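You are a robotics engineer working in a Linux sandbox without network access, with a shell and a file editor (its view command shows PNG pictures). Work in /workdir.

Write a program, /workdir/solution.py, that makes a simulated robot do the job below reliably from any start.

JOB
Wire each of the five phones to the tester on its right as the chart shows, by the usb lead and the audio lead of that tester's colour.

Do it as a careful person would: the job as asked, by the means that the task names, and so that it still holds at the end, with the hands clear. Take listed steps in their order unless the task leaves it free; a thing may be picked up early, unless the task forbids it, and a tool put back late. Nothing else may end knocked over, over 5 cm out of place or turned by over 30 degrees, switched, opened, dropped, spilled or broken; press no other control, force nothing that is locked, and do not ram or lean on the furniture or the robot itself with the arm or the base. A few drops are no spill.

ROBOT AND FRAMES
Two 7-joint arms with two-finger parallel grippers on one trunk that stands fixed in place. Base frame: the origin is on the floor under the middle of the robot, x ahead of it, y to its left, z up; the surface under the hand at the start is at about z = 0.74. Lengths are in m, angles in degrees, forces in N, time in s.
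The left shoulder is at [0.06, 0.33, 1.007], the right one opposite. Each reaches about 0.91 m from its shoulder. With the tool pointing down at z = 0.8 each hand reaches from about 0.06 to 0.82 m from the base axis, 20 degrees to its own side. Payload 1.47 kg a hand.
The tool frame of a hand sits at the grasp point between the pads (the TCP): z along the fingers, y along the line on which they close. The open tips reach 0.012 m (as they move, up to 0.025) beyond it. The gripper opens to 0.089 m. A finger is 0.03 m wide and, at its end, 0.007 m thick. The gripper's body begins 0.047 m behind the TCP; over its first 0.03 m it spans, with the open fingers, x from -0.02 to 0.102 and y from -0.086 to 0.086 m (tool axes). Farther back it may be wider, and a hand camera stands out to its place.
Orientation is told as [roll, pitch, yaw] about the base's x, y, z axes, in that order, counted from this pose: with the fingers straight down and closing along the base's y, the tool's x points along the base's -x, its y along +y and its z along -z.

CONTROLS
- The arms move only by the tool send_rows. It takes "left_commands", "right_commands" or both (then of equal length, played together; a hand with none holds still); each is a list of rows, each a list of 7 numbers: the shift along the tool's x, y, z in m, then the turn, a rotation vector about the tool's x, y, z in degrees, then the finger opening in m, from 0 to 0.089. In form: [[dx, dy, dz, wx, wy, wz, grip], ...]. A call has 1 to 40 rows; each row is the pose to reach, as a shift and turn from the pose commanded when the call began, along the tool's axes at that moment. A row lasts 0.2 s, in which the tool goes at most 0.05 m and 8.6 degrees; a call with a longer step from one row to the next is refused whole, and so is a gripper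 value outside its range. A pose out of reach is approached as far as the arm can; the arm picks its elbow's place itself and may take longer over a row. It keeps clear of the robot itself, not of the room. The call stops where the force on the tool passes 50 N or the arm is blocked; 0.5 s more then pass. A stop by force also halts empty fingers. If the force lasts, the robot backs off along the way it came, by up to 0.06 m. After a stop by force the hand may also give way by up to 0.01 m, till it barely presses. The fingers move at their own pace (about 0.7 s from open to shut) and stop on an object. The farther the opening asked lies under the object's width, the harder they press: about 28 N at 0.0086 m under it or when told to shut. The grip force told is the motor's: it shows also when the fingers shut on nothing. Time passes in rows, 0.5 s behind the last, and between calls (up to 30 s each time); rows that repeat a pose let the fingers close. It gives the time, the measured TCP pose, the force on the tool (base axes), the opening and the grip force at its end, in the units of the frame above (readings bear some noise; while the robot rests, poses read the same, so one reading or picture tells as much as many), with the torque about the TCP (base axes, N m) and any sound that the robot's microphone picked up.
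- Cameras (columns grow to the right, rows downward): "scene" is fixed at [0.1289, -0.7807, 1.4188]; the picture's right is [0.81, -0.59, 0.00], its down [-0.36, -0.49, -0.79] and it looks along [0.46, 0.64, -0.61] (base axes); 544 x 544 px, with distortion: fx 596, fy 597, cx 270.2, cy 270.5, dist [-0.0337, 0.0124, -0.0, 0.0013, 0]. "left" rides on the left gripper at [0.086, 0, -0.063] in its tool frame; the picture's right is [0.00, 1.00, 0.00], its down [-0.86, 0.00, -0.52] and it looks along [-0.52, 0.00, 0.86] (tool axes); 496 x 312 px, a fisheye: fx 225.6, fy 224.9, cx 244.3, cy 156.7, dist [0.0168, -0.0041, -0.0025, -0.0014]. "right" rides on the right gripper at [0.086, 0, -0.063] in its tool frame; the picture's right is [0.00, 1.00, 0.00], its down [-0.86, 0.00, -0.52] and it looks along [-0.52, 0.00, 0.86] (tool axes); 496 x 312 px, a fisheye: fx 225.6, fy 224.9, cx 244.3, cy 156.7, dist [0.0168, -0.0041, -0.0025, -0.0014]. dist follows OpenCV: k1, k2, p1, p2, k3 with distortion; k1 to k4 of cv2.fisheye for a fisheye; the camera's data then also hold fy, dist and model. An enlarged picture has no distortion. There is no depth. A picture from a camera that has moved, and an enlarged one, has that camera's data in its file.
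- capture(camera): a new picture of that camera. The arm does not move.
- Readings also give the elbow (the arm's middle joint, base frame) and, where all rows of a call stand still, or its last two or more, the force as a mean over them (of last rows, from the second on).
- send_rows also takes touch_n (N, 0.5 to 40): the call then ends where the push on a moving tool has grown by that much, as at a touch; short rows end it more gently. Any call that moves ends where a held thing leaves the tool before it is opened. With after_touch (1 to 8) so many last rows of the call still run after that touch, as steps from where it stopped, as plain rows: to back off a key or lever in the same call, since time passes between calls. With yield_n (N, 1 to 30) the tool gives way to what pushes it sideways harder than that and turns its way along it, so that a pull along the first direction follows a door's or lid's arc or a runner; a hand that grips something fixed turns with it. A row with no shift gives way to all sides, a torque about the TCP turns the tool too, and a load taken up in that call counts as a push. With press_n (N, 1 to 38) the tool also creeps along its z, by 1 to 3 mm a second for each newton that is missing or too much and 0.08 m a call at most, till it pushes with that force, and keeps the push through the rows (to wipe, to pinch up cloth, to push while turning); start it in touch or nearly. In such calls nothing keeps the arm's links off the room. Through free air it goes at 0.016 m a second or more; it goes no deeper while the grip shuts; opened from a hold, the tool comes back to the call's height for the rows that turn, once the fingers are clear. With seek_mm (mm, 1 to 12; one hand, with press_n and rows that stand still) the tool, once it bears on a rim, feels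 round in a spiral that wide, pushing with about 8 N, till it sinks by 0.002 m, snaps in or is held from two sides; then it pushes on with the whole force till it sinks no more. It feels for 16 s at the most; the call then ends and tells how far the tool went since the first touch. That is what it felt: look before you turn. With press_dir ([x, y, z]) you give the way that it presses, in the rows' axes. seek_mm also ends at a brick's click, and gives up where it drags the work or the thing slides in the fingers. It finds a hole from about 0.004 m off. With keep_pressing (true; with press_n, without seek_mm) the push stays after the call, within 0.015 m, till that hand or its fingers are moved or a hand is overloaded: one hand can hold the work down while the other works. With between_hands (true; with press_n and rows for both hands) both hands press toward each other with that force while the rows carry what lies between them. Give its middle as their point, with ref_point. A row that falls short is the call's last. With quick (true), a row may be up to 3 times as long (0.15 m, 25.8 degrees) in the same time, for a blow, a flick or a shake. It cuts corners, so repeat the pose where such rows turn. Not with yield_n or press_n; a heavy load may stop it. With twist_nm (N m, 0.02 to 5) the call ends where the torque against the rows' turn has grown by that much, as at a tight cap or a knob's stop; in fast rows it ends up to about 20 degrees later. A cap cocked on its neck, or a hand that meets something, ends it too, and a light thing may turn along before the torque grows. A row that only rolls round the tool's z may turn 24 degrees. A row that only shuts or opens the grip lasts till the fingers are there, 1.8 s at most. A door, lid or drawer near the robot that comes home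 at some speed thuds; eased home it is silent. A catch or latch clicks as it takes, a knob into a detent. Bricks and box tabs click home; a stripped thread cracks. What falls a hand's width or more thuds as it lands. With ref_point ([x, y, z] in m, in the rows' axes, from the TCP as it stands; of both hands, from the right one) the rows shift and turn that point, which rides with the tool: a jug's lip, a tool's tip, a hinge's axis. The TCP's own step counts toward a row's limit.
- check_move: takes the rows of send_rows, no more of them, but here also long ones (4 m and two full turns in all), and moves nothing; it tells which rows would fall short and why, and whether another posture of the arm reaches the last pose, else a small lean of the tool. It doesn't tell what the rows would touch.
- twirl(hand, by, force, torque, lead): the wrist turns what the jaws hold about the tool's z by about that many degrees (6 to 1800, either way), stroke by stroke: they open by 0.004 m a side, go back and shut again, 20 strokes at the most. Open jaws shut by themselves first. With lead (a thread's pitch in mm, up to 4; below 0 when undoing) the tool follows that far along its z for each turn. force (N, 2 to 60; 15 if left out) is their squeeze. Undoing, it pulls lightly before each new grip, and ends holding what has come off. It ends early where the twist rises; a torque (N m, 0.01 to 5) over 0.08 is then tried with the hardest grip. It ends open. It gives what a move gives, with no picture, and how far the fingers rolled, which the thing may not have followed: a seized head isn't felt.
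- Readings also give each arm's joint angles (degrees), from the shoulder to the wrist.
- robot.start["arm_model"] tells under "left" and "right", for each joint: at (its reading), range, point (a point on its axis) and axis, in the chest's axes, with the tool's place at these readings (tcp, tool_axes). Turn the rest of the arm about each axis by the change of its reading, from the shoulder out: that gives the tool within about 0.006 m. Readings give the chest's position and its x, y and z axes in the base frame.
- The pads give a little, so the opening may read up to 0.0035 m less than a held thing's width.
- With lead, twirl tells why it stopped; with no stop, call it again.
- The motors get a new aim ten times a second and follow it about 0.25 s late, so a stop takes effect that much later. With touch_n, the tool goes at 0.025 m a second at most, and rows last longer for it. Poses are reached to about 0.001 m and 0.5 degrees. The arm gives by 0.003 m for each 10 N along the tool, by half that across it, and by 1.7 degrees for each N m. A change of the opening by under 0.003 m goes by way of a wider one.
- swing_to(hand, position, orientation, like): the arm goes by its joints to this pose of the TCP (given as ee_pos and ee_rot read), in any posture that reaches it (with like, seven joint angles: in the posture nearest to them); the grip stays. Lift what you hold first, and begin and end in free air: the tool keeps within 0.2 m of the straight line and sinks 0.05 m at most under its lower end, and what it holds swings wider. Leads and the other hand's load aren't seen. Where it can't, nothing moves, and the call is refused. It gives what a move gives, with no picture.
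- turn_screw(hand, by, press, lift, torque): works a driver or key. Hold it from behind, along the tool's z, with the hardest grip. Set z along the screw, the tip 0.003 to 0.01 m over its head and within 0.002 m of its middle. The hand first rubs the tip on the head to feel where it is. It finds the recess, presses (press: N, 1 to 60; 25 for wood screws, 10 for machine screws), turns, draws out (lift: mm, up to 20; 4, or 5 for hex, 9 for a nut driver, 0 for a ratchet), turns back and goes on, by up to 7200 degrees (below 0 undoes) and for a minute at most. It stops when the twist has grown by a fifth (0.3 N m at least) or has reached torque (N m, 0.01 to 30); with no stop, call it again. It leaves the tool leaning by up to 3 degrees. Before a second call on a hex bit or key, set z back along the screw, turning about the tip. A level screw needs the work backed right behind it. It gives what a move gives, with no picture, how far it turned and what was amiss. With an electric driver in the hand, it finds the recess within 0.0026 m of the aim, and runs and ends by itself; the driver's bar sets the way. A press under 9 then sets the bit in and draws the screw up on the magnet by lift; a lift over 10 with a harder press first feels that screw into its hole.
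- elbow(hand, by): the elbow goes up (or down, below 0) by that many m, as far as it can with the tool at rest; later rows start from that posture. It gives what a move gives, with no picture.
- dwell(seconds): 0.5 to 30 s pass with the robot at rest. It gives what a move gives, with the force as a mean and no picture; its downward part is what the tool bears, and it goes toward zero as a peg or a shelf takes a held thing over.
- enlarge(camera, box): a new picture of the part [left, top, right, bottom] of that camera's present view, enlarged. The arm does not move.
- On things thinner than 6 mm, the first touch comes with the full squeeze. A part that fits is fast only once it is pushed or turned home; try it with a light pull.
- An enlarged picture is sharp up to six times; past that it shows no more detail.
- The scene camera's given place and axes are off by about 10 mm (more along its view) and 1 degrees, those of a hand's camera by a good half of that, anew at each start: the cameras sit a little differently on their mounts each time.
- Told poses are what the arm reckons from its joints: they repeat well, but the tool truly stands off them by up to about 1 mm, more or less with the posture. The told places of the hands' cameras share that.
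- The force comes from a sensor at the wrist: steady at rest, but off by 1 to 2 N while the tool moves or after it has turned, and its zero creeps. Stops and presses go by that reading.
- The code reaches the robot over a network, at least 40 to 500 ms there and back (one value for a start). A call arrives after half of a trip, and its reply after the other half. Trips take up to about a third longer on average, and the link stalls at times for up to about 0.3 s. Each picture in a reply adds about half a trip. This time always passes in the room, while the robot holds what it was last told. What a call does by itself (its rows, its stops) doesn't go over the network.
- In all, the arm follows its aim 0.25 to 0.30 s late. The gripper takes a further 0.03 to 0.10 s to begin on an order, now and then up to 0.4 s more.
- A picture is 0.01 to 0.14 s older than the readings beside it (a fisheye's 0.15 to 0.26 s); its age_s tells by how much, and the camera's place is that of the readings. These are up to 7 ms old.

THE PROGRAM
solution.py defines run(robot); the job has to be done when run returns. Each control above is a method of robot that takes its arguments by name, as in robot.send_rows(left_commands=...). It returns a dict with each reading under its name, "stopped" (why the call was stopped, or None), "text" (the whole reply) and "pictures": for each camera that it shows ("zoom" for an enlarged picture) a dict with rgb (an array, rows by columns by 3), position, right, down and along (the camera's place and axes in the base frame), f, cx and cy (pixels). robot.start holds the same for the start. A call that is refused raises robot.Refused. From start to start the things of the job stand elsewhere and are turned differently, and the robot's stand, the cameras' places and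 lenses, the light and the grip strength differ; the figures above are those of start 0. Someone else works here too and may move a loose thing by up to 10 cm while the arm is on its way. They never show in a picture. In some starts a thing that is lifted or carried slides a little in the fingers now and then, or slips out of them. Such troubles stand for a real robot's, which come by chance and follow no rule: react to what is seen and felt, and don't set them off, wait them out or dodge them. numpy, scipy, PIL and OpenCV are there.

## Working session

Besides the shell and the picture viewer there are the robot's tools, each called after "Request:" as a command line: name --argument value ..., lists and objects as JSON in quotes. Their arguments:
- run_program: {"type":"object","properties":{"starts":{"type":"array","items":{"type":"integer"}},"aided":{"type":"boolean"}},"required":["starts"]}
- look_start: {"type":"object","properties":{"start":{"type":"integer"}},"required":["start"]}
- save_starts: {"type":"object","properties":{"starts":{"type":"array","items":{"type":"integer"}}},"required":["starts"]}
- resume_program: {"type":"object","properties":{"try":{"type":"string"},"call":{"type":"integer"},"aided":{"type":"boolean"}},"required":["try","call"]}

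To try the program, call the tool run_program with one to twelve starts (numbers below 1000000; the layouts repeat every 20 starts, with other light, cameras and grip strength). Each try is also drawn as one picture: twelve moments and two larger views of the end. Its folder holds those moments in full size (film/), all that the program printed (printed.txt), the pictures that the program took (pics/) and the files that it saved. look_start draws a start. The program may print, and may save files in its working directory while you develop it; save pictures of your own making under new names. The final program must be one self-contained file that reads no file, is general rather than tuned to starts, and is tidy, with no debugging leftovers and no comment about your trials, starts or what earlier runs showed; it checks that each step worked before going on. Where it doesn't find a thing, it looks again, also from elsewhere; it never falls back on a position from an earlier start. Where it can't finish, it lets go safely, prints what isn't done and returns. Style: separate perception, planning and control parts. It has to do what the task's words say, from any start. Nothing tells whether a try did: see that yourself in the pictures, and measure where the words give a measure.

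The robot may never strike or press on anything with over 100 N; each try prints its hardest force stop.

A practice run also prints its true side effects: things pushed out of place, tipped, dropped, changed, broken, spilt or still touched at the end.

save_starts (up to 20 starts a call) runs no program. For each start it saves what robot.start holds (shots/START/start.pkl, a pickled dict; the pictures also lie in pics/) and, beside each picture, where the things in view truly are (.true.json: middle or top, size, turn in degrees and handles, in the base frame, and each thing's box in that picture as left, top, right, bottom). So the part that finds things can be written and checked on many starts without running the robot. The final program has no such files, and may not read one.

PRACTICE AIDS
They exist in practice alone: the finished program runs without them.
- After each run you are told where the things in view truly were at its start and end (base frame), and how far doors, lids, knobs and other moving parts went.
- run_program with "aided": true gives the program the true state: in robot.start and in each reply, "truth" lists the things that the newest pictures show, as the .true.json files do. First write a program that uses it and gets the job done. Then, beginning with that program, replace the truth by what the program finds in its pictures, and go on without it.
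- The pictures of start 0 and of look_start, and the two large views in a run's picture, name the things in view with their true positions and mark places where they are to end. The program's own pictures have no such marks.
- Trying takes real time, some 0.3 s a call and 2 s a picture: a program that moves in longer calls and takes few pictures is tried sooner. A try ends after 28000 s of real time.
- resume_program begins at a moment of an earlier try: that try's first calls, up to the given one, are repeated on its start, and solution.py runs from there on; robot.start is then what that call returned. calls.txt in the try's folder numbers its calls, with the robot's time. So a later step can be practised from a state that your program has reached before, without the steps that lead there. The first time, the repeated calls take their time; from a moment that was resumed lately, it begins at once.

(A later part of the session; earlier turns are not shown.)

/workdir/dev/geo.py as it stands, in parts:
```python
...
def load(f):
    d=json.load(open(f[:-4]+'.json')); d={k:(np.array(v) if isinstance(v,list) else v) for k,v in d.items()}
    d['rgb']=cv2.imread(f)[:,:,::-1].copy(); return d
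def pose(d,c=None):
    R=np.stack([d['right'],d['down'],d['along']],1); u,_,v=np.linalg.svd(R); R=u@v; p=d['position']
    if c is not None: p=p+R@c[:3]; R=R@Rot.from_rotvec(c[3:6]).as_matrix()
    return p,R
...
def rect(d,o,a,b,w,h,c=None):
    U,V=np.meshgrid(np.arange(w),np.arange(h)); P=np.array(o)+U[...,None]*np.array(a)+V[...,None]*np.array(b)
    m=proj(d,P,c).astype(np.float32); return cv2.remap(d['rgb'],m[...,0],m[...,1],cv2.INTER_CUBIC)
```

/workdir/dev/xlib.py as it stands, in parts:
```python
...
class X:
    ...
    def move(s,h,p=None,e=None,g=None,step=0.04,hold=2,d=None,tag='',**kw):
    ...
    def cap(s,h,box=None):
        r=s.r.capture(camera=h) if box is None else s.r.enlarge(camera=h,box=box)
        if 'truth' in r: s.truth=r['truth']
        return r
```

View /workdir/tmp/a.png

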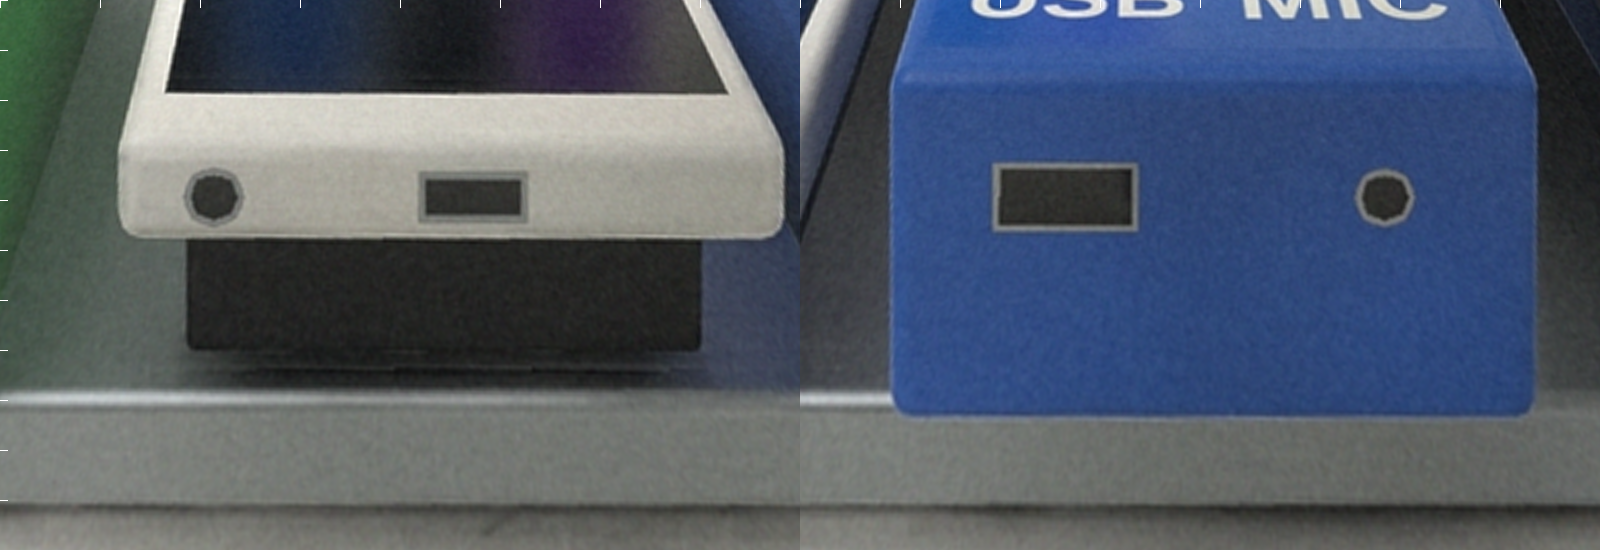

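```bash
cd /workdir && cat > tmp/b.py <<'EOF'
import sys; sys.path.insert(0,'dev')
from geo import *
c=np.load('tmp/c0r.npy')
d='runs/002_start0/pics/'
out=[]
for f,cx,cy,yaw,z in (('007_zoom',0.502,-0.1,-30,0.748),('008_zoom',0.504,-0.15,-3,0.748),('011_zoom',0.53,-0.255,16,0.748)):
    D=load(d+f+'.png'); a=np.radians(yaw); u=np.array([np.cos(a),np.sin(a),0]); v=np.array([np.sin(a),-np.cos(a),0])
    o=np.array([cx,cy,z])+u*0.04-v*0.025
    im=rect(D,o,v*1e-4,-u*1e-4,500,800,c)
    for k in range(0,500,50): im[:8,k]=255
    for k in range(0,800,50): im[k,:8]=255
    out.append(im)
cv2.imwrite('tmp/a.png',np.hstack(out)[:,:,::-1])
EOF
python3 tmp/b.py
```

```text
(no output)
```

View /workdir/tmp/a.png

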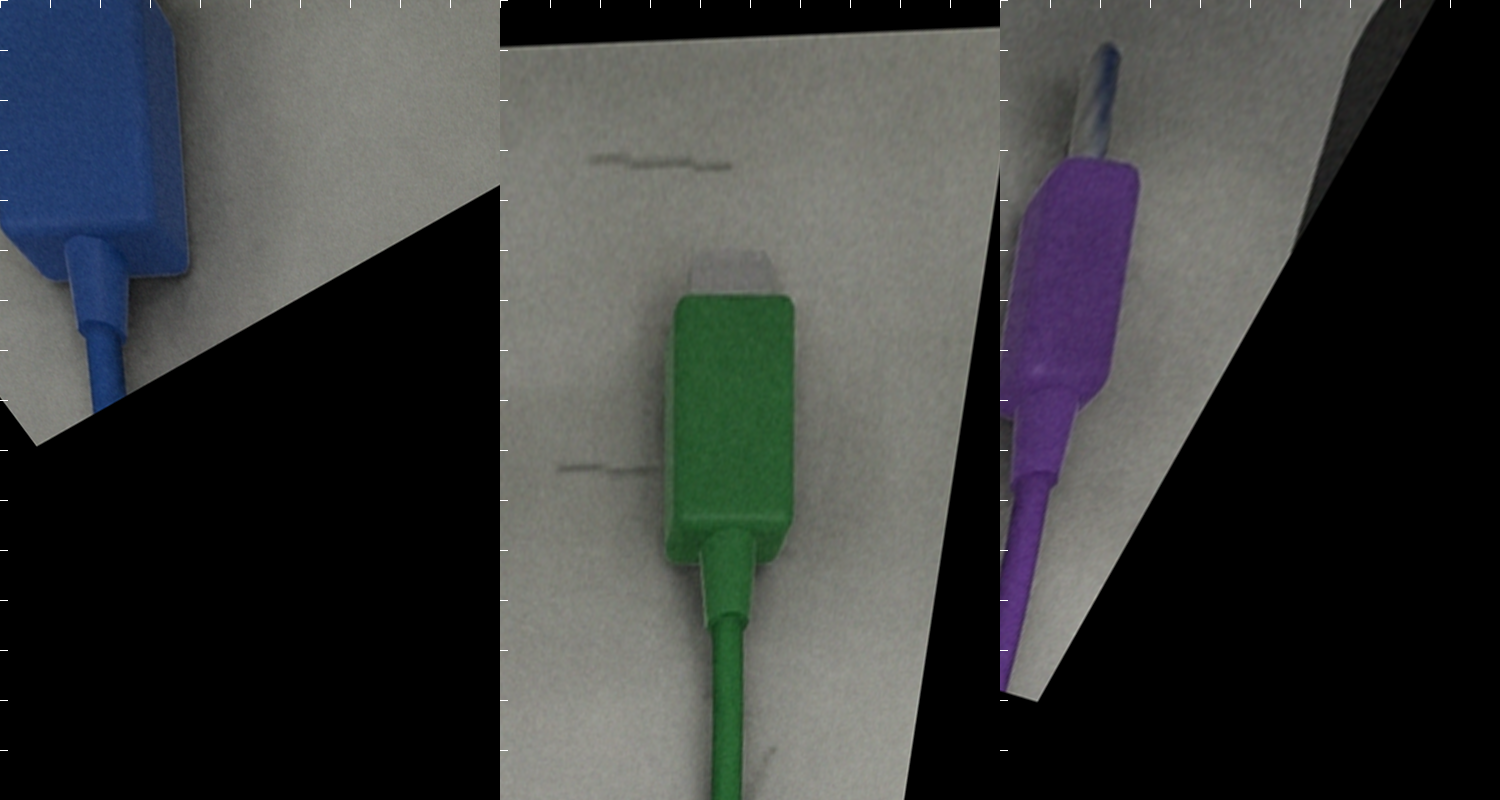

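```bash
cd /workdir && cat > dev/e3.py <<'EOF'
def run(robot):
    x=X(robot); h='right'
    x.move('left',[0.45,0.35,1.0],[0,0,0])
    a=np.radians(-3); u=np.array([np.cos(a),np.sin(a),0])
    p=np.array([0.501,-0.192,0])-0.008*u
    x.move(h,p+[0,0,0.80],[0,0,-3],g=0.03)
    B=[204,205,284,285]
    x.cap(h,B)
    x.move(h,p+[0,0,0.767],step=0.01)
    x.cap(h,B)
    x.move(h,g=0.0,hold=3,tag='grip')
    x.cap(h,B)
    x.move(h,d=[0,0,0.04],step=0.01)
    x.cap(h,B)
    x.move(h,[0.555,-0.0684,0.798],[0,0,0],step=0.02)
    x.cap(h,B)
    x.cap(h)
    x.move(h,[0.567,-0.0684,0.798],step=0.004)
    x.cap(h,B)
    for i in range(22):
        x.move(h,d=[0.001,0,0],tag='in')
        if i in(4,10,21): x.cap(h,B)
        if x.st[h+'_mean force'][0]<-22: break
    x.cap(h,B)
    x.move(h,g=0.024,hold=3,tag='open')
    x.move(h,d=[-0.0,0,0.03],step=0.01)
    x.move(h,d=[-0.03,0,0.0],g=0.089)
    x.cap(h,[164,170,324,312])
    x.cap(h)
    for t in x.truth:
        if 'green' in t['name']: print(t)
EOF
cat dev/xlib.py dev/e3.py > solution.py
cat > dev/mont.py <<'EOF'
import cv2,numpy as np,glob,sys
# mont.py glob [cols size start count]
fs=sorted(glob.glob(sys.argv[1])); cols=int(sys.argv[2]) if len(sys.argv)>2 else 4; sz=int(sys.argv[3]) if len(sys.argv)>3 else 380
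a=int(sys.argv[4]) if len(sys.argv)>4 else 0; n=int(sys.argv[5]) if len(sys.argv)>5 else 12
fs=fs[a:a+n]; ims=[]
for f in fs:
    im=cv2.imread(f)
    if ('zoom' in f or 'left' in f or 'right' in f) and im.shape[1]==496: im=im[::-1,::-1]
    s=sz/max(im.shape[:2]); im=cv2.resize(im,None,fx=s,fy=s,interpolation=cv2.INTER_AREA)
    ims.append(im)
H=max(i.shape[0] for i in ims); out=[]
for f,im in zip(fs,ims):
    o=np.zeros((H,sz,3),np.uint8); o[:im.shape[0],:im.shape[1]]=im[:H,:sz]; cv2.putText(o,f.split('/')[-1][:-4],(3,14),0,0.45,(0,255,255),1); out.append(o)
while len(out)%cols: out.append(out[0]*0)
cv2.imwrite('tmp/a.png',np.vstack([np.hstack(out[i:i+cols]) for i in range(0,len(out),cols)]))
EOF
```

```text
(no output)
```

Request:
run_program --starts '[0]' --aided true

```text
start 0: the program ran to its end; ended at 56 s after 45 calls; force stops 0; side effects: none; picture: runs/004_start0/film.png
truly, at the start (base frame, m): red charging lead middle [0.37, 0.101, 0.743]; red small usb plug middle [0.468, 0.123, 0.744], turned -90.0 degrees; red wide usb plug middle [0.468, 0.081, 0.744], turned -90.0 degrees; red audio lead middle [0.34, 0.16, 0.742]; red audio plug middle [0.433, 0.205, 0.744], turned -76.0 degrees; red audio plug middle [0.443, 0.164, 0.744], turned -76.0 degrees; yellow charging lead middle [0.398, 0.369, 0.742]; yellow small usb plug middle [0.495, 0.345, 0.744], turned -116.0 degrees; yellow wide usb plug middle [0.477, 0.307, 0.744], turned -116.0 degrees; yellow audio lead middle [0.387, 0.027, 0.742]; yellow audio plug middle [0.489, 0.011, 0.744], turned -110.0 degrees; yellow audio plug middle [0.474, -0.029, 0.744], turned -109.0 degrees; green charging lead middle [0.405, -0.165, 0.742]; green small usb plug middle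 [0.504, -0.15, 0.744], turned -93.0 degrees; green wide usb plug middle [0.501, -0.192, 0.744], turned -93.0 degrees; green audio lead middle [0.44, 0.123, 0.742]
truly, at the end (base frame, m): red charging lead middle [0.37, 0.101, 0.743]; red small usb plug middle [0.468, 0.123, 0.744], turned -90.0 degrees; red wide usb plug middle [0.468, 0.081, 0.744], turned -90.0 degrees; red audio lead middle [0.34, 0.16, 0.742]; red audio plug middle [0.433, 0.205, 0.744], turned -76.0 degrees; red audio plug middle [0.443, 0.164, 0.744], turned -76.0 degrees; yellow charging lead middle [0.398, 0.369, 0.742]; yellow small usb plug middle [0.495, 0.345, 0.744], turned -116.0 degrees; yellow wide usb plug middle [0.477, 0.307, 0.744], turned -116.0 degrees; yellow audio lead middle [0.387, 0.027, 0.742]; yellow audio plug middle [0.489, 0.011, 0.744], turned -110.0 degrees; yellow audio plug middle [0.474, -0.029, 0.744], turned -109.0 degrees; green charging lead middle [0.483, -0.082, 0.751]; green small usb plug middle [0.537, -0.145, 0.744], turned -149.0 degrees; green wide usb plug middle [0.589, -0.068, 0.776], turned -90.0 degrees; green audio lead middle [0.44, 0.123, 0.742]
0.0688, 0.7989] [0.0, 0.2, 0.0] F [-11.01, -2.35, 6.11] M [-0.06, -0.02, -0.07] g 0.0158 28.1 j7 -165.5 stop None []
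in t 37.4 right [0.5774, -0.0687, 0.7989] [0.0, 0.3, 0.0] F [-11.74, -2.39, 6.6] M [-0.11, -0.03, -0.08] g 0.0158 27.8 j7 -165.5 stop None []
in t 38.8 right [0.5793, -0.069, 0.7989] [0.0, 0.2, 0.0] F [-8.98, -1.95, 5.51] M [-0.07, 0.0, -0.06] g 0.0158 28.2 j7 -165.6 stop None []
in t 40.1 right [0.5807, -0.069, 0.7989] [0.0, 0.2, 0.0] F [-8.51, -2.14, 5.04] M [-0.06, 0.06, -0.06] g 0.0158 27.9 j7 -165.6 stop None [('heard', 'snap')]
in t 41.5 right [0.5809, -0.069, 0.7989] [0.0, 0.2, 0.0] F [-8.76, -1.88, 5.1] M [-0.1, -0.02, -0.05] g 0.0158 27.9 j7 -165.7 stop None []
in t 42.9 right [0.5811, -0.069, 0.799] [-0.1, 0.4, 0.0] F [-11.85, -2.93, 6.82] M [-0.06, 0.06, -0.06] g 0.0158 28.2 j7 -165.7 stop None []
in t 44.3 right [0.5812, -0.069, 0.799] [0.0, 0.5, 0.1] F [-13.31, -2.91, 7.5] M [-0.05, 0.09, -0.06] g 0.0158 27.9 j7 -165.7 stop None []
in t 45.6 right [0.5815, -0.0688, 0.7992] [-0.1, 0.5, 0.0] F [-15.31, -3.93, 8.44] M [-0.12, 0.07, -0.08] g 0.0158 27.9 j7 -165.6 stop None []
in t 47.0 right [0.5815, -0.0688, 0.7992] [-0.1, 0.6, 0.1] F [-17.08, -3.72, 9.06] M [-0.14, 0.09, -0.08] g 0.0158 27.8 j7 -165.7 stop None []
in t 48.4 right [0.5817, -0.0688, 0.7991] [-0.2, 0.8, 0.1] F [-19.82, -4.57, 9.69] M [-0.12, 0.08, -0.09] g 0.0158 27.8 j7 -165.7 stop None []
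open t 51.6 right [0.5816, -0.0688, 0.7992] [-0.2, 0.8, 0.1] F [-0.82, -0.07, -0.13] M [-0.01, -0.16, 0.0] g 0.0241 0.0 j7 -165.6 stop None []
 t 53.6 right [0.5886, -0.0684, 0.8279] [-0.1, 0.1, 0.1] F [-0.32, 0.4, 0.03] M [-0.09, -0.01, 0.0] g 0.0241 0.1 j7 -164.7 stop None []
 t 55.0 right [0.5595, -0.0684, 0.8282] [0.0, 0.1, 0.1] F [-0.57, -0.07, -0.02] M [-0.04, -0.02, -0.01] g 0.0889 0.1 j7 -162.9 stop None []
{'name': 'green charging lead', 'centre': [0.483, -0.082, 0.751], 'corners': [[0.423, -0.091, 0.744], [0.528, -0.13, 0.744], [0.568, -0.068, 0.776], [0.425, -0.063, 0.742]], 'top_z': 0.776}
{'name': 'green small usb plug', 'centre': [0.537, -0.145, 0.744], 'size': [0.012, 0.008, 0.038], 'yaw': -149.0, 'tilt': 90, 'foot_top_z': [0.74, 0.747]}
{'name': 'green wide usb plug', 'centre': [0.589, -0.068, 0.776], 'size': [0.016, 0.008, 0.044], 'yaw': -90.0, 'tilt': 90, 'foot_top_z': [0.772, 0.78]}
{'name': 'green audio lead', 'centre': [0.44, 0.123, 0.742], 'corners': [[0.374, 0.124, 0.742], [0.379, 0.094, 0.742], [0.523, 0.117, 0.744], [0.512, 0.158, 0.744]], 'top_z': 0.744}
```

```bash
cd /workdir && cut -c1-200 runs/004_start0/printed.txt | head -20; python3 dev/mont.py 'runs/004_start0/pics/*zoom.png' 4 380
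```

```text
 t 2.3 left [0.4498, 0.3497, 1.0002] [0.0, 0.0, 0.0] F [0.08, 0.61, -0.22] M [-0.02, -0.01, 0.0] g 0.0889 0.1 j7 -175.4 stop None []
 t 5.0 right [0.4934, -0.1916, 0.8002] [0.1, 0.0, -2.8] F [0.7, 0.51, -0.74] M [-0.03, 0.01, 0.0] g 0.0295 0.0 j7 -175.7 stop None []
 t 7.3 right [0.4934, -0.1913, 0.767] [0.1, -0.1, -2.8] F [-0.01, 0.16, -0.04] M [-0.03, -0.03, -0.01] g 0.0295 0.1 j7 -175.7 stop None []
grip t 9.4 right [0.4933, -0.1913, 0.767] [0.1, -0.1, -2.8] F [-0.26, 0.14, 0.07] M [-0.01, -0.03, -0.01] g 0.0158 27.9 j7 -175.7 stop None []
 t 12.0 right [0.493, -0.1917, 0.8072] [0.1, -0.1, -2.8] F [-0.21, 0.25, -0.14] M [-0.06, 0.0, 0.0] g 0.0158 28.1 j7 -169.2 stop None []
 t 14.9 right [0.5549, -0.0683, 0.7982] [0.2, -0.2, 0.2] F [0.07, 0.34, -0.13] M [-0.02, 0.02, 0.0] g 0.0158 28.3 j7 -165.0 stop None []
 t 17.3 right [0.5666, -0.0682, 0.7981] [0.2, -0.2, 0.1] F [-0.17, -0.1, -0.21] M [0.01, -0.02, 0.0] g 0.0158 27.8 j7 -165.4 stop None []
in t 19.0 right [0.5681, -0.0679, 0.7981] [0.2, -0.2, 0.2] F [-0.02, -0.01, -0.25] M [0.03, -0.02, -0.01] g 0.0158 28.0 j7 -165.4 stop None []
in t 20.3 right [0.5688, -0.0685, 0.7981] [0.2, -0.2, 0.2] F [0.0, -0.34, -0.24] M [0.03, -0.01, -0.01] g 0.0158 27.6 j7 -165.5 stop None []
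in t 21.7 right [0.57, -0.0685, 0.7981] [0.2, -0.2, 0.1] F [-0.09, 0.2, -0.27] M [-0.02, -0.04, 0.0] g 0.0158 28.1 j7 -165.5 stop None []
in t 23.1 right [0.5716, -0.0681, 0.7981] [0.2, -0.2, 0.2] F [0.03, 0.35, 0.03] M [-0.1, 0.03, -0.01] g 0.0158 27.9 j7 -165.6 stop None []
in t 24.5 right [0.5716, -0.0681, 0.7981] [0.2, -0.2, 0.2] F [0.04, 0.64, 0.04] M [-0.09, 0.01, -0.01] g 0.0158 27.7 j7 -165.6 stop None []
in t 26.2 right [0.5724, -0.0679, 0.7987] [0.2, -0.2, 0.2] F [-2.75, -0.5, 1.51] M [-0.01, -0.11, -0.01] g 0.0158 28.4 j7 -165.5 stop None []
in t 27.5 right [0.5736, -0.0684, 0.7989] [0.2, -0.2, 0.1] F [-3.86, -0.94, 2.17] M [-0.06, -0.02, -0.03] g 0.0158 27.7 j7 -165.5 stop None []
in t 28.9 right [0.5742, -0.0687, 0.7987] [0.1, 0.0, 0.0] F [-4.71, -0.96, 2.2] M [-0.1, -0.03, -0.04] g 0.0158 27.9 j7 -165.5 stop None []
in t 30.3 right [0.5743, -0.0687, 0.7987] [0.1, 0.0, 0.0] F [-5.45, -1.12, 3.15] M [-0.06, -0.01, -0.04] g 0.0158 27.8 j7 -165.5 stop None []
in t 31.6 right [0.5757, -0.0689, 0.7987] [0.0, 0.0, 0.0] F [-6.66, -1.61, 4.19] M [-0.12, 0.02, -0.07] g 0.0158 27.6 j7 -165.4 stop None []
in t 33.0 right [0.5762, -0.0689, 0.7987] [0.0, 0.1, 0.0] F [-8.08, -1.63, 4.94] M [-0.09, -0.02, -0.06] g 0.0158 28.4 j7 -165.5 stop None []
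in t 34.7 right [0.5763, -0.0689, 0.7988] [0.0, 0.1, 0.0] F [-8.56, -1.77, 5.14] M [-0.06, 0.04, -0.06] g 0.0158 27.8 j7 -165.5 stop None []
in t 36.1 right [0.5772, -0.0688, 0.7989] [0.0, 0.2, 0.0] F [-11.01, -2.35, 6.11] M [-0.06, -0.02, -0.07] g 0.0158 28.1 j7 -165.5 stop None []
```

View /workdir/tmp/a.png

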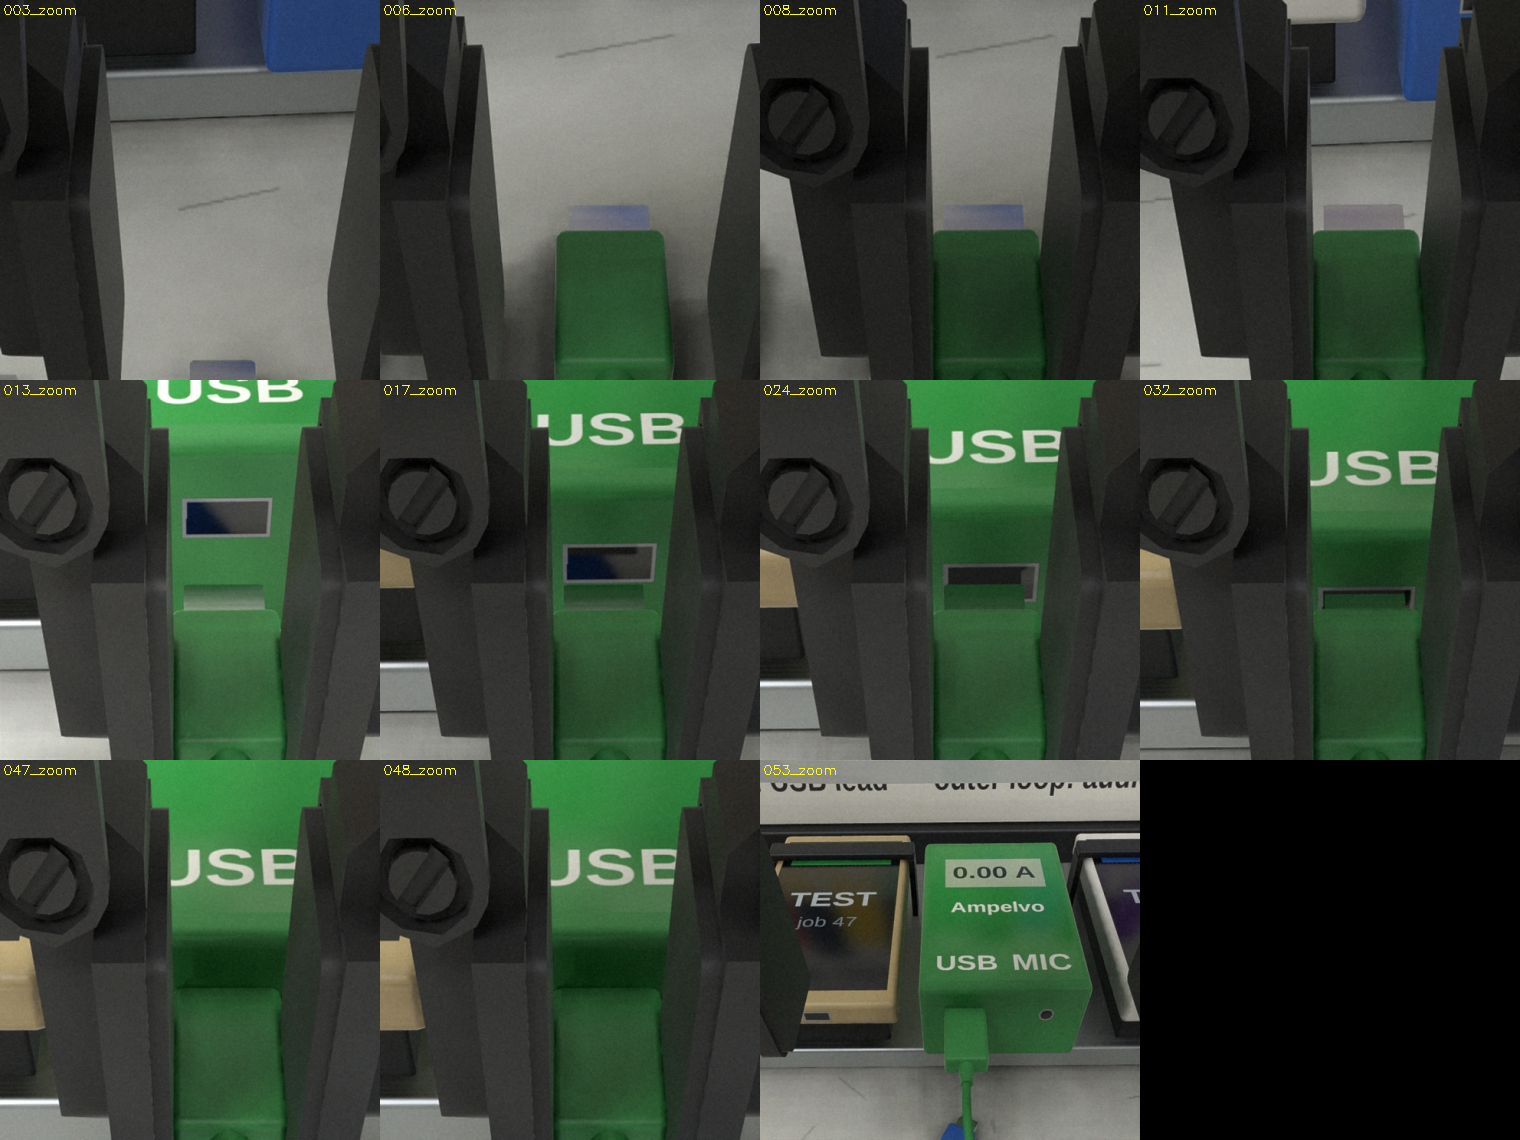

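```bash
cd /workdir && cat > dev/e4.py <<'EOF'
def run(robot):
    x=X(robot); h='left'
    def tr(n='yellow'):
        x.cap('scene')
        for t in x.truth:
            if n in t['name'] and 'usb' in t['name']: print('   ',t['name'],t['centre'],t.get('yaw'),t.get('tilt'),t.get('foot_top_z'))
    def look():
        r=x.cap('right',[154,110,334,290])
        for t in x.truth:
            if 'yellow' in t['name'] and 'usb' in t['name']: print('   ',t['name'],t['centre'],t.get('yaw'),t.get('tilt'),t.get('foot_top_z'),t.get('size'))
    x.move('left',[0.45,0.35,1.0],[0,0,0])
    x.move('right',[0.45,-0.1,0.98],[0,0,0])
    x.move('right',[0.45,0.0,0.95],[0,-30,80])
    a=np.radians(-26); u=np.array([np.cos(a),np.sin(a),0])
    p=np.array([0.477,0.307,0])-0.008*u
    x.move(h,p+[0,0,0.80],[0,0,-26],g=0.03)
    x.move(h,p+[0,0,0.767],step=0.01)
    x.move(h,g=0.0,hold=3,tag='grip')
    for i in range(7):
        x.move(h,d=[0,0,0.05],step=0.02); look()
    x.move(h,e=[0,0,0]); look()
    x.move(h,d=[0,0,-0.12],step=0.02); look()
    for i in range(4):
        x.move(h,d=[0.02,0,-0.05],step=0.02); look()
    print('.'*2000)
EOF
cat dev/xlib.py dev/e4.py > solution.py
```

```text
(no output)
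```

Request:
run_program --starts '[0]' --aided true

```text
start 0: the program ran to its end; ended at 43 s after 32 calls; force stops 0; side effects: tr yellow charging lead tester is still touched; picture: runs/005_start0/film.png
truly, at the start (base frame, m): red charging lead middle [0.37, 0.101, 0.743]; red small usb plug middle [0.468, 0.123, 0.744], turned -90.0 degrees; red wide usb plug middle [0.468, 0.081, 0.744], turned -90.0 degrees; red audio lead middle [0.34, 0.16, 0.742]; red audio plug middle [0.433, 0.205, 0.744], turned -76.0 degrees; red audio plug middle [0.443, 0.164, 0.744], turned -76.0 degrees; yellow charging lead middle [0.398, 0.369, 0.742]; yellow small usb plug middle [0.495, 0.345, 0.744], turned -116.0 degrees; yellow wide usb plug middle [0.477, 0.307, 0.744], turned -116.0 degrees; yellow audio lead middle [0.387, 0.027, 0.742]; yellow audio plug middle [0.489, 0.011, 0.744], turned -110.0 degrees; yellow audio plug middle [0.474, -0.029, 0.744], turned -109.0 degrees; green charging lead middle [0.405, -0.165, 0.742]; green small usb plug middle [0.504, -0.15, 0.744], turned -93.0 degrees; green wide usb plug middle [0.501, -0.192, 0.744], turned -93.0 degrees; green audio lead middle [0.44, 0.123, 0.742]
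truly, at the end (base frame, m): red charging lead middle [0.37, 0.101, 0.743]; red small usb plug middle [0.468, 0.123, 0.744], turned -90.0 degrees; red wide usb plug middle [0.468, 0.081, 0.744], turned -90.0 degrees; red audio lead middle [0.34, 0.16, 0.742]; red audio plug middle [0.433, 0.205, 0.744], turned -76.0 degrees; red audio plug middle [0.443, 0.164, 0.744], turned -76.0 degrees; yellow charging lead middle [0.454, 0.261, 0.752]; yellow small usb plug middle [0.42, 0.355, 0.745], turned -4.0 degrees; yellow wide usb plug middle [0.557, 0.31, 0.774], turned -90.0 degrees; yellow audio lead middle [0.387, 0.027, 0.742]; yellow audio plug middle [0.489, 0.011, 0.744], turned -110.0 degrees; yellow audio plug middle [0.474, -0.029, 0.744], turned -109.0 degrees; green charging lead middle [0.405, -0.165, 0.742]; green small usb plug middle [0.504, -0.15, 0.744], turned -93.0 degrees; green wide usb plug middle [0.501, -0.192, 0.744], turned -93.0 degrees; green audio lead middle [0.44, 0.123, 0.742]
yellow small usb plug [0.413, 0.355, 0.747] -5.0 90 [0.74, 0.754] [0.012, 0.008, 0.038]
    yellow wide usb plug [0.538, 0.311, 0.824] -90.0 90 [0.82, 0.828] [0.016, 0.008, 0.044]
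 t 42.3 left [0.5493, 0.3101, 0.7967] [-0.1, 0.0, 0.0] F [0.38, 0.11, -0.34] M [-0.01, 0.01, 0.02] g 0.0158 27.8 j7 -137.2 stop None []
    yellow small usb plug [0.419, 0.355, 0.746] -4.0 90 [0.74, 0.751] [0.012, 0.008, 0.038]
    yellow wide usb plug [0.557, 0.31, 0.774] -90.0 90 [0.77, 0.778] [0.016, 0.008, 0.044]
................................................................................................................................................................................................................................................................................................................................................................................................................................................................................................................................................................................................................................................................................................................................................................................................................................................................................................................................................................................................................................................................................................................................................................................................................................................................................................................................................................................................................................................................................................................................................................................................................................................................................................................................................................................................................................................................................................................................................................................................................................................................................
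```

```bash
cd /workdir && cut -c1-150 runs/005_start0/printed.txt ; python3 dev/mont.py 'runs/005_start0/pics/*zoom.png' 5 310 0 15
```

```text
 t 2.3 left [0.4501, 0.3498, 1.0002] [0.0, 0.0, 0.0] F [0.12, 0.62, -0.2] M [0.0, 0.03, 0.0] g 0.0889 0.1 j7 -175.3 stop None []
 t 4.1 right [0.4496, -0.1002, 0.9805] [0.0, -0.1, 0.2] F [0.51, 0.73, -0.59] M [-0.06, 0.04, 0.0] g 0.0889 0.0 j7 -143.7 stop None []
 t 8.1 right [0.4503, -0.0005, 0.9494] [0.2, -29.7, 79.1] F [-0.08, 0.28, -2.99] M [-0.03, -0.13, -0.06] g 0.0889 0.0 j7 -175.4 stop None []
 t 10.5 left [0.4697, 0.3097, 0.7998] [0.0, 0.2, -25.8] F [0.05, 0.87, -0.77] M [-0.14, -0.1, -0.01] g 0.0295 0.0 j7 -171.5 stop None []
 t 12.5 left [0.4693, 0.3107, 0.7671] [0.0, 0.2, -25.8] F [-0.34, 0.86, -0.24] M [-0.17, -0.11, 0.0] g 0.0295 0.0 j7 -165.8 stop None []
grip t 14.4 left [0.4693, 0.3107, 0.7671] [0.0, 0.2, -25.8] F [-0.48, 0.93, -0.17] M [-0.16, -0.1, 0.0] g 0.0158 27.2 j7 -165.8 stop None []
 t 16.2 left [0.4698, 0.3102, 0.8168] [0.0, 0.2, -25.8] F [-0.84, 0.98, 0.12] M [-0.16, -0.1, 0.0] g 0.0158 28.2 j7 -166.7 stop None []
    yellow small usb plug [0.495, 0.345, 0.744] -116.0 90 [0.74, 0.747] [0.012, 0.008, 0.038]
    yellow wide usb plug [0.477, 0.307, 0.794] -116.0 90 [0.79, 0.798] [0.016, 0.008, 0.044]
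 t 18.3 left [0.4696, 0.3104, 0.8674] [0.0, 0.2, -25.8] F [-0.81, 1.0, 0.08] M [-0.15, -0.08, 0.0] g 0.0158 28.1 j7 -167.3 stop None []
    yellow small usb plug [0.495, 0.345, 0.744] -115.0 90 [0.74, 0.749] [0.012, 0.008, 0.038]
    yellow wide usb plug [0.477, 0.307, 0.845] -116.0 90 [0.84, 0.849] [0.016, 0.008, 0.044]
 t 20.4 left [0.4696, 0.3108, 0.9175] [0.0, 0.2, -25.8] F [-0.72, 0.93, -0.06] M [-0.19, -0.09, 0.0] g 0.0158 27.8 j7 -169.3 stop None []
    yellow small usb plug [0.498, 0.344, 0.749] -108.0 72 [0.738, 0.759] [0.012, 0.008, 0.038]
    yellow wide usb plug [0.477, 0.307, 0.895] -116.0 90 [0.89, 0.899] [0.016, 0.008, 0.044]
 t 22.5 left [0.4699, 0.3102, 0.9671] [0.0, 0.2, -25.8] F [-0.62, 0.95, -0.14] M [-0.18, -0.08, 0.0] g 0.0158 27.9 j7 -168.6 stop None []
    yellow small usb plug [0.5, 0.343, 0.752] -99.0 58 [0.737, 0.767] [0.012, 0.008, 0.038]
    yellow wide usb plug [0.477, 0.307, 0.944] -116.0 90 [0.94, 0.949] [0.016, 0.008, 0.044]
 t 24.6 left [0.4693, 0.31, 1.0169] [0.0, 0.2, -25.8] F [-0.64, 1.03, -0.01] M [-0.17, -0.08, -0.01] g 0.0158 27.9 j7 -167.8 stop None []
    yellow small usb plug [0.502, 0.342, 0.755] -74.0 45 [0.737, 0.774] [0.012, 0.008, 0.038]
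    yellow wide usb plug [0.477, 0.307, 0.994] -116.0 90 [0.99, 0.999] [0.016, 0.008, 0.044]
 t 26.6 left [0.4696, 0.3101, 1.0671] [0.0, 0.2, -25.8] F [-0.49, 1.17, 0.04] M [-0.18, -0.06, 0.0] g 0.0158 27.7 j7 -167.2 stop None []
    yellow small usb plug [0.487, 0.343, 0.759] -24.0 24 [0.739, 0.779] [0.012, 0.008, 0.038]
    yellow wide usb plug [0.477, 0.307, 1.045] -116.0 90 [1.04, 1.049] [0.016, 0.008, 0.044]
 t 28.7 left [0.4697, 0.3105, 1.1165] [0.0, 0.2, -25.8] F [-0.56, 1.14, -0.07] M [-0.19, -0.05, -0.01] g 0.0158 26.9 j7 -167.0 stop None []
    yellow small usb plug [0.394, 0.338, 0.785] 52.0 5 [0.765, 0.804] [0.012, 0.008, 0.038]
    yellow wide usb plug [0.477, 0.307, 1.094] -116.0 90 [1.09, 1.098] [0.016, 0.008, 0.044]
 t 31.0 left [0.4699, 0.3107, 1.1169] [-0.1, -0.2, -0.1] F [0.03, 0.12, -0.22] M [-0.03, -0.02, 0.01] g 0.0158 28.2 j7 -145.5 stop None []
    yellow small usb plug [0.415, 0.328, 0.782] 74.0 3 [0.763, 0.802] [0.012, 0.008, 0.038]
    yellow wide usb plug [0.478, 0.311, 1.095] -90.0 90 [1.09, 1.099] [0.016, 0.008, 0.044]
 t 33.9 left [0.4694, 0.3102, 0.997] [-0.1, -0.2, -0.1] F [0.17, -0.02, -0.35] M [-0.05, -0.01, 0.01] g 0.0158 28.1 j7 -141.1 stop None []
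    yellow small usb plug [0.404, 0.316, 0.755] 80.0 51 [0.737, 0.772] [0.012, 0.008, 0.038]
    yellow wide usb plug [0.478, 0.31, 0.974] -90.0 90 [0.97, 0.979] [0.016, 0.008, 0.044]
 t 36.0 left [0.4897, 0.3101, 0.9469] [-0.1, 0.0, -0.1] F [0.22, -0.1, -0.32] M [-0.03, 0.02, 0.01] g 0.0158 27.3 j7 -141.0 stop None []
    yellow small usb plug [0.405, 0.309, 0.751] 49.0 67 [0.738, 0.764] [0.012, 0.008, 0.038]
    yellow wide usb plug [0.498, 0.31, 0.925] -90.0 90 [0.92, 0.929] [0.016, 0.008, 0.044]
 t 38.1 left [0.5097, 0.3104, 0.8968] [-0.1, 0.0, 0.0] F [0.4, -0.07, -0.27] M [-0.02, 0.02, 0.01] g 0.0158 27.8 j7 -139.9 stop None []
    yellow small usb plug [0.41, 0.331, 0.746] -20.0 90 [0.74, 0.753] [0.012, 0.008, 0.038]
    yellow wide usb plug [0.518, 0.311, 0.874] -90.0 90 [0.87, 0.879] [0.016, 0.008, 0.044]
 t 40.2 left [0.5298, 0.3107, 0.8466] [-0.1, 0.0, 0.0] F [0.4, 0.03, -0.21] M [0.01, -0.01, 0.01] g 0.0158 28.4 j7 -138.7 stop None []
    yellow small usb plug [0.413, 0.355, 0.747] -5.0 90 [0.74, 0.754] [0.012, 0.008, 0.038]
    yellow wide usb plug [0.538, 0.311, 0.824] -90.0 90 [0.82, 0.828] [0.016, 0.008, 0.044]
 t 42.3 left [0.5493, 0.3101, 0.7967] [-0.1, 0.0, 0.0] F [0.38, 0.11, -0.34] M [-0.01, 0.01, 0.02] g 0.0158 27.8 j7 -137.2 stop None []
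    yellow small usb plug [0.419, 0.355, 0.746] -4.0 90 [0.74, 0.751] [0.012, 0.008, 0.038]
    yellow wide usb plug [0.557, 0.31, 0.774] -90.0 90 [0.77, 0.778] [0.016, 0.008, 0.044]
......................................................................................................................................................
```

View /workdir/tmp/a.png

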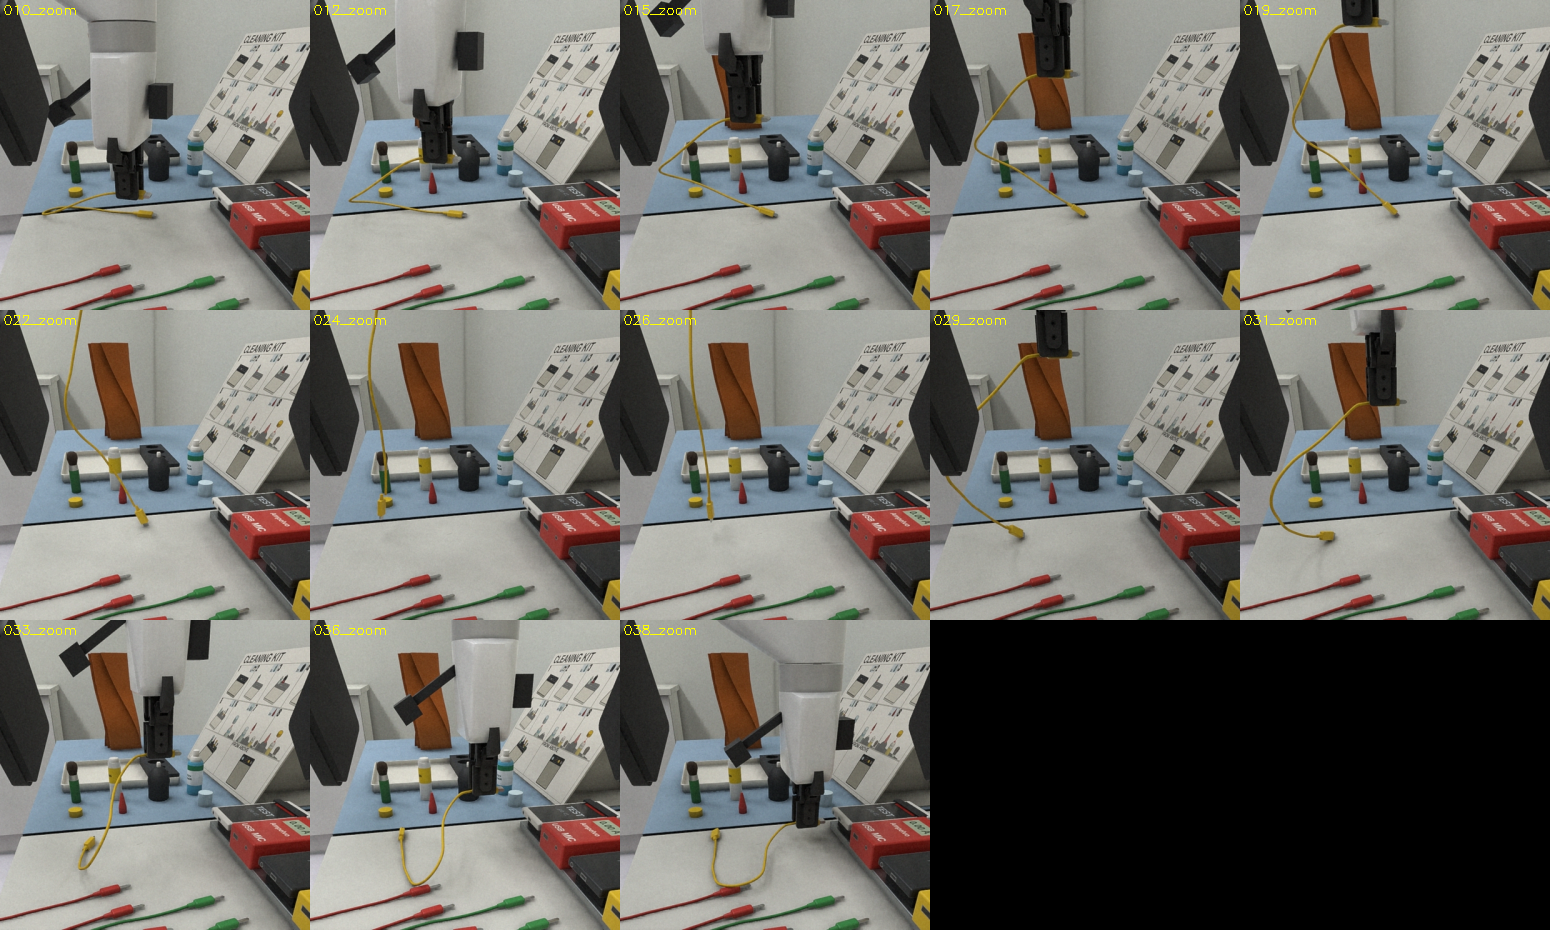

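```bash
cd /workdir && cat > tmp/b.py <<'EOF'
import sys; sys.path.insert(0,'dev')
from geo import *
out=[]
for i in range(20):
    L=load(f'shots/{i}/pics/000_left.png'); R=load(f'shots/{i}/pics/000_right.png')
    s=0.0026
    a=rect(L,[0.68,0.52,0.743],[0,-s,0],[-s,0,0],400,180); b=rect(R,[0.68,0.52,0.743],[0,-s,0],[-s,0,0],400,180)
    m=int((0.52-(L['position'][1]+R['position'][1])/2)/s)
    a[:,m:]=b[:,m:]; a=a.copy(); cv2.putText(a,str(i),(3,14),0,0.5,(255,255,0),1); out.append(a)
cv2.imwrite('tmp/a.png',np.vstack([np.hstack(out[i:i+4]) for i in range(0,20,4)])[:,:,::-1])
for i in range(20):
    T={}
    for c in ['scene','left','right']:
        for t in json.load(open(f'shots/{i}/pics/000_{c}.true.json'))['things']:
            if 'plug' in t['name']: T[(t['name'],tuple(t['centre']))]=t
    print(i,' '.join(f"{k[0][0]}{k[0].split()[1][0]}({int(k[1][0]*1000)},{int(k[1][1]*1000)},{int(k[1][2]*1000)-700},{int(t['yaw']+90)})" for k,t in T.items()))
EOF
python3 tmp/b.py
```

```text
0 rs(468,123,44,0) rw(468,81,44,0) ra(433,205,44,14) ra(443,164,44,14) ys(495,345,44,-26) yw(477,307,44,-26) ya(489,11,44,-20) ya(474,-29,44,-19) gs(504,-150,44,-3) gw(501,-192,44,-3)
1 rs(530,173,44,24) rw(540,134,45,26) ra(598,270,44,-29) ra(577,233,44,-29) ys(495,353,44,-4) yw(493,311,45,-4) ya(590,27,44,8) ya(595,-14,44,8) gs(568,-148,44,15) gw(579,-188,44,15)
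2 rs(634,188,44,-6) rw(629,147,44,-6) ra(566,253,44,-10) ra(558,212,44,-10) ys(624,340,44,-19) yw(610,301,44,-19) ya(582,14,44,5) ya(574,-26,44,6) gs(656,-154,44,-6) gw(651,-196,44,-6)
3 rs(441,75,44,19) rw(454,35,44,19) ra(509,141,44,-7) ra(504,99,44,-7) ys(485,248,44,-4) yw(482,206,44,-4) ya(486,-88,44,5) ya(490,-130,44,5) gs(420,-239,44,8) gw(426,-280,44,8)
4 rs(480,168,44,-24) rw(463,130,44,-24) ra(542,183,44,-2) ra(541,141,44,-2) ys(468,326,44,-28) yw(448,289,44,-28) ya(515,7,44,-30) ya(494,-29,44,-30) gs(537,-145,44,0) gw(537,-187,44,0)
5 rs(562,217,44,-8) rw(556,175,44,-8) ra(632,287,44,14) ra(642,246,44,14) ys(540,375,44,-1) yw(539,333,44,-1) ya(642,28,44,20) ya(656,-12,44,20) gs(626,-102,44,4) gw(632,-143,44,1)
6 rs(460,192,44,28) rw(479,155,44,28) ra(549,284,44,-9) ra(542,243,44,-9) ys(463,327,44,-26) yw(443,290,45,-26) ya(537,26,44,7) ya(542,-16,44,7) gs(478,-154,44,4) gw(486,-193,44,7)
7 rs(593,139,44,11) rw(596,100,44,8) ra(519,198,44,-8) ra(516,163,44,-8) ys(556,287,44,22) yw(570,247,44,21) ya(606,-33,44,-10) ya(599,-75,44,-10) gs(507,-184,44,6) gw(511,-225,44,6)
8 rs(625,228,44,-17) rw(612,188,44,-17) ra(633,358,44,5) ra(637,316,44,5) ys(523,379,44,14) yw(533,338,44,15) ya(649,62,44,0) ya(642,27,44,3) gs(637,-101,44,8) gw(642,-142,44,8)
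9 rs(510,174,44,0) rw(511,132,44,-1) ra(419,156,44,-2) ra(406,117,44,-4) ys(546,338,44,14) yw(556,297,44,14) ya(513,0,44,-19) ya(493,-37,44,-19) gs(460,-133,44,35) gw(483,-168,45,31)
10 rs(509,175,44,2) rw(510,133,44,2) ra(590,230,44,31) ra(612,194,44,31) ys(535,346,44,8) yw(540,305,44,8) ya(577,18,44,-10) ya(570,-23,44,-10) gs(590,-142,44,-19) gw(579,-182,44,-19)
11 rs(418,187,44,18) rw(424,149,44,15) ra(498,291,44,14) ra(508,250,44,14) ys(405,335,44,-34) yw(381,300,44,-34) ya(477,6,44,-19) ya(463,-34,44,-19) gs(409,-146,44,-8) gw(409,-182,45,-10)
12 rs(633,234,44,-14) rw(623,193,44,-14) ra(545,300,44,23) ra(560,264,44,23) ys(574,389,44,33) yw(596,353,44,32) ya(651,64,44,7) ya(657,23,44,7) gs(638,-97,44,2) gw(640,-139,44,2)
13 rs(605,285,44,-5) rw(600,243,44,-5) ra(628,356,44,-4) ra(625,315,44,-4) ys(633,434,44,-10) yw(625,393,44,-10) ya(601,117,44,-6) ya(597,75,44,-6) gs(638,-52,44,-12) gw(622,-87,44,-16)
14 rs(530,73,44,-4) rw(527,31,44,-4) ra(592,138,44,15) ra(603,97,44,15) ys(582,247,44,-4) yw(579,205,44,-4) ya(611,-87,44,8) ya(614,-128,44,6) gs(614,-240,44,-4) gw(611,-281,44,-4)
15 rs(567,174,44,7) rw(572,132,44,7) ra(548,275,44,0) ra(548,233,44,0) ys(540,350,44,9) yw(546,308,44,9) ya(556,14,44,-25) ya(534,-22,44,-25) gs(586,-143,44,-5) gw(582,-184,44,-5)
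16 rs(496,129,44,-12) rw(487,88,44,-12) ra(444,208,44,-33) ra(421,173,44,-33) ys(469,300,44,-21) yw(454,261,44,-21) ya(446,-32,44,-19) ya(431,-71,44,-20) gs(463,-204,44,-14) gw(455,-241,44,-18)
17 rs(478,184,44,-27) rw(458,146,44,-27) ra(549,222,44,-9) ra(542,180,44,-9) ys(484,346,44,12) yw(493,304,44,12) ya(507,16,44,17) ya(519,-24,44,17) gs(470,-144,44,-6) gw(465,-186,44,-6)
18 rs(501,185,44,-21) rw(486,146,44,-21) ra(551,287,44,-25) ra(533,249,44,-25) ys(473,333,44,-13) yw(463,292,44,-13) ya(525,7,44,-14) ya(515,-34,44,-14) gs(474,-143,44,-10) gw(467,-185,44,-10)
19 rs(659,175,44,-8) rw(652,134,44,-8) ra(656,325,44,0) ra(656,283,44,0) ys(553,325,44,11) yw(560,284,44,11) ya(648,-5,44,7) ya(653,-46,44,7) gs(567,-131,44,-10) gw(559,-173,44,-10)
```

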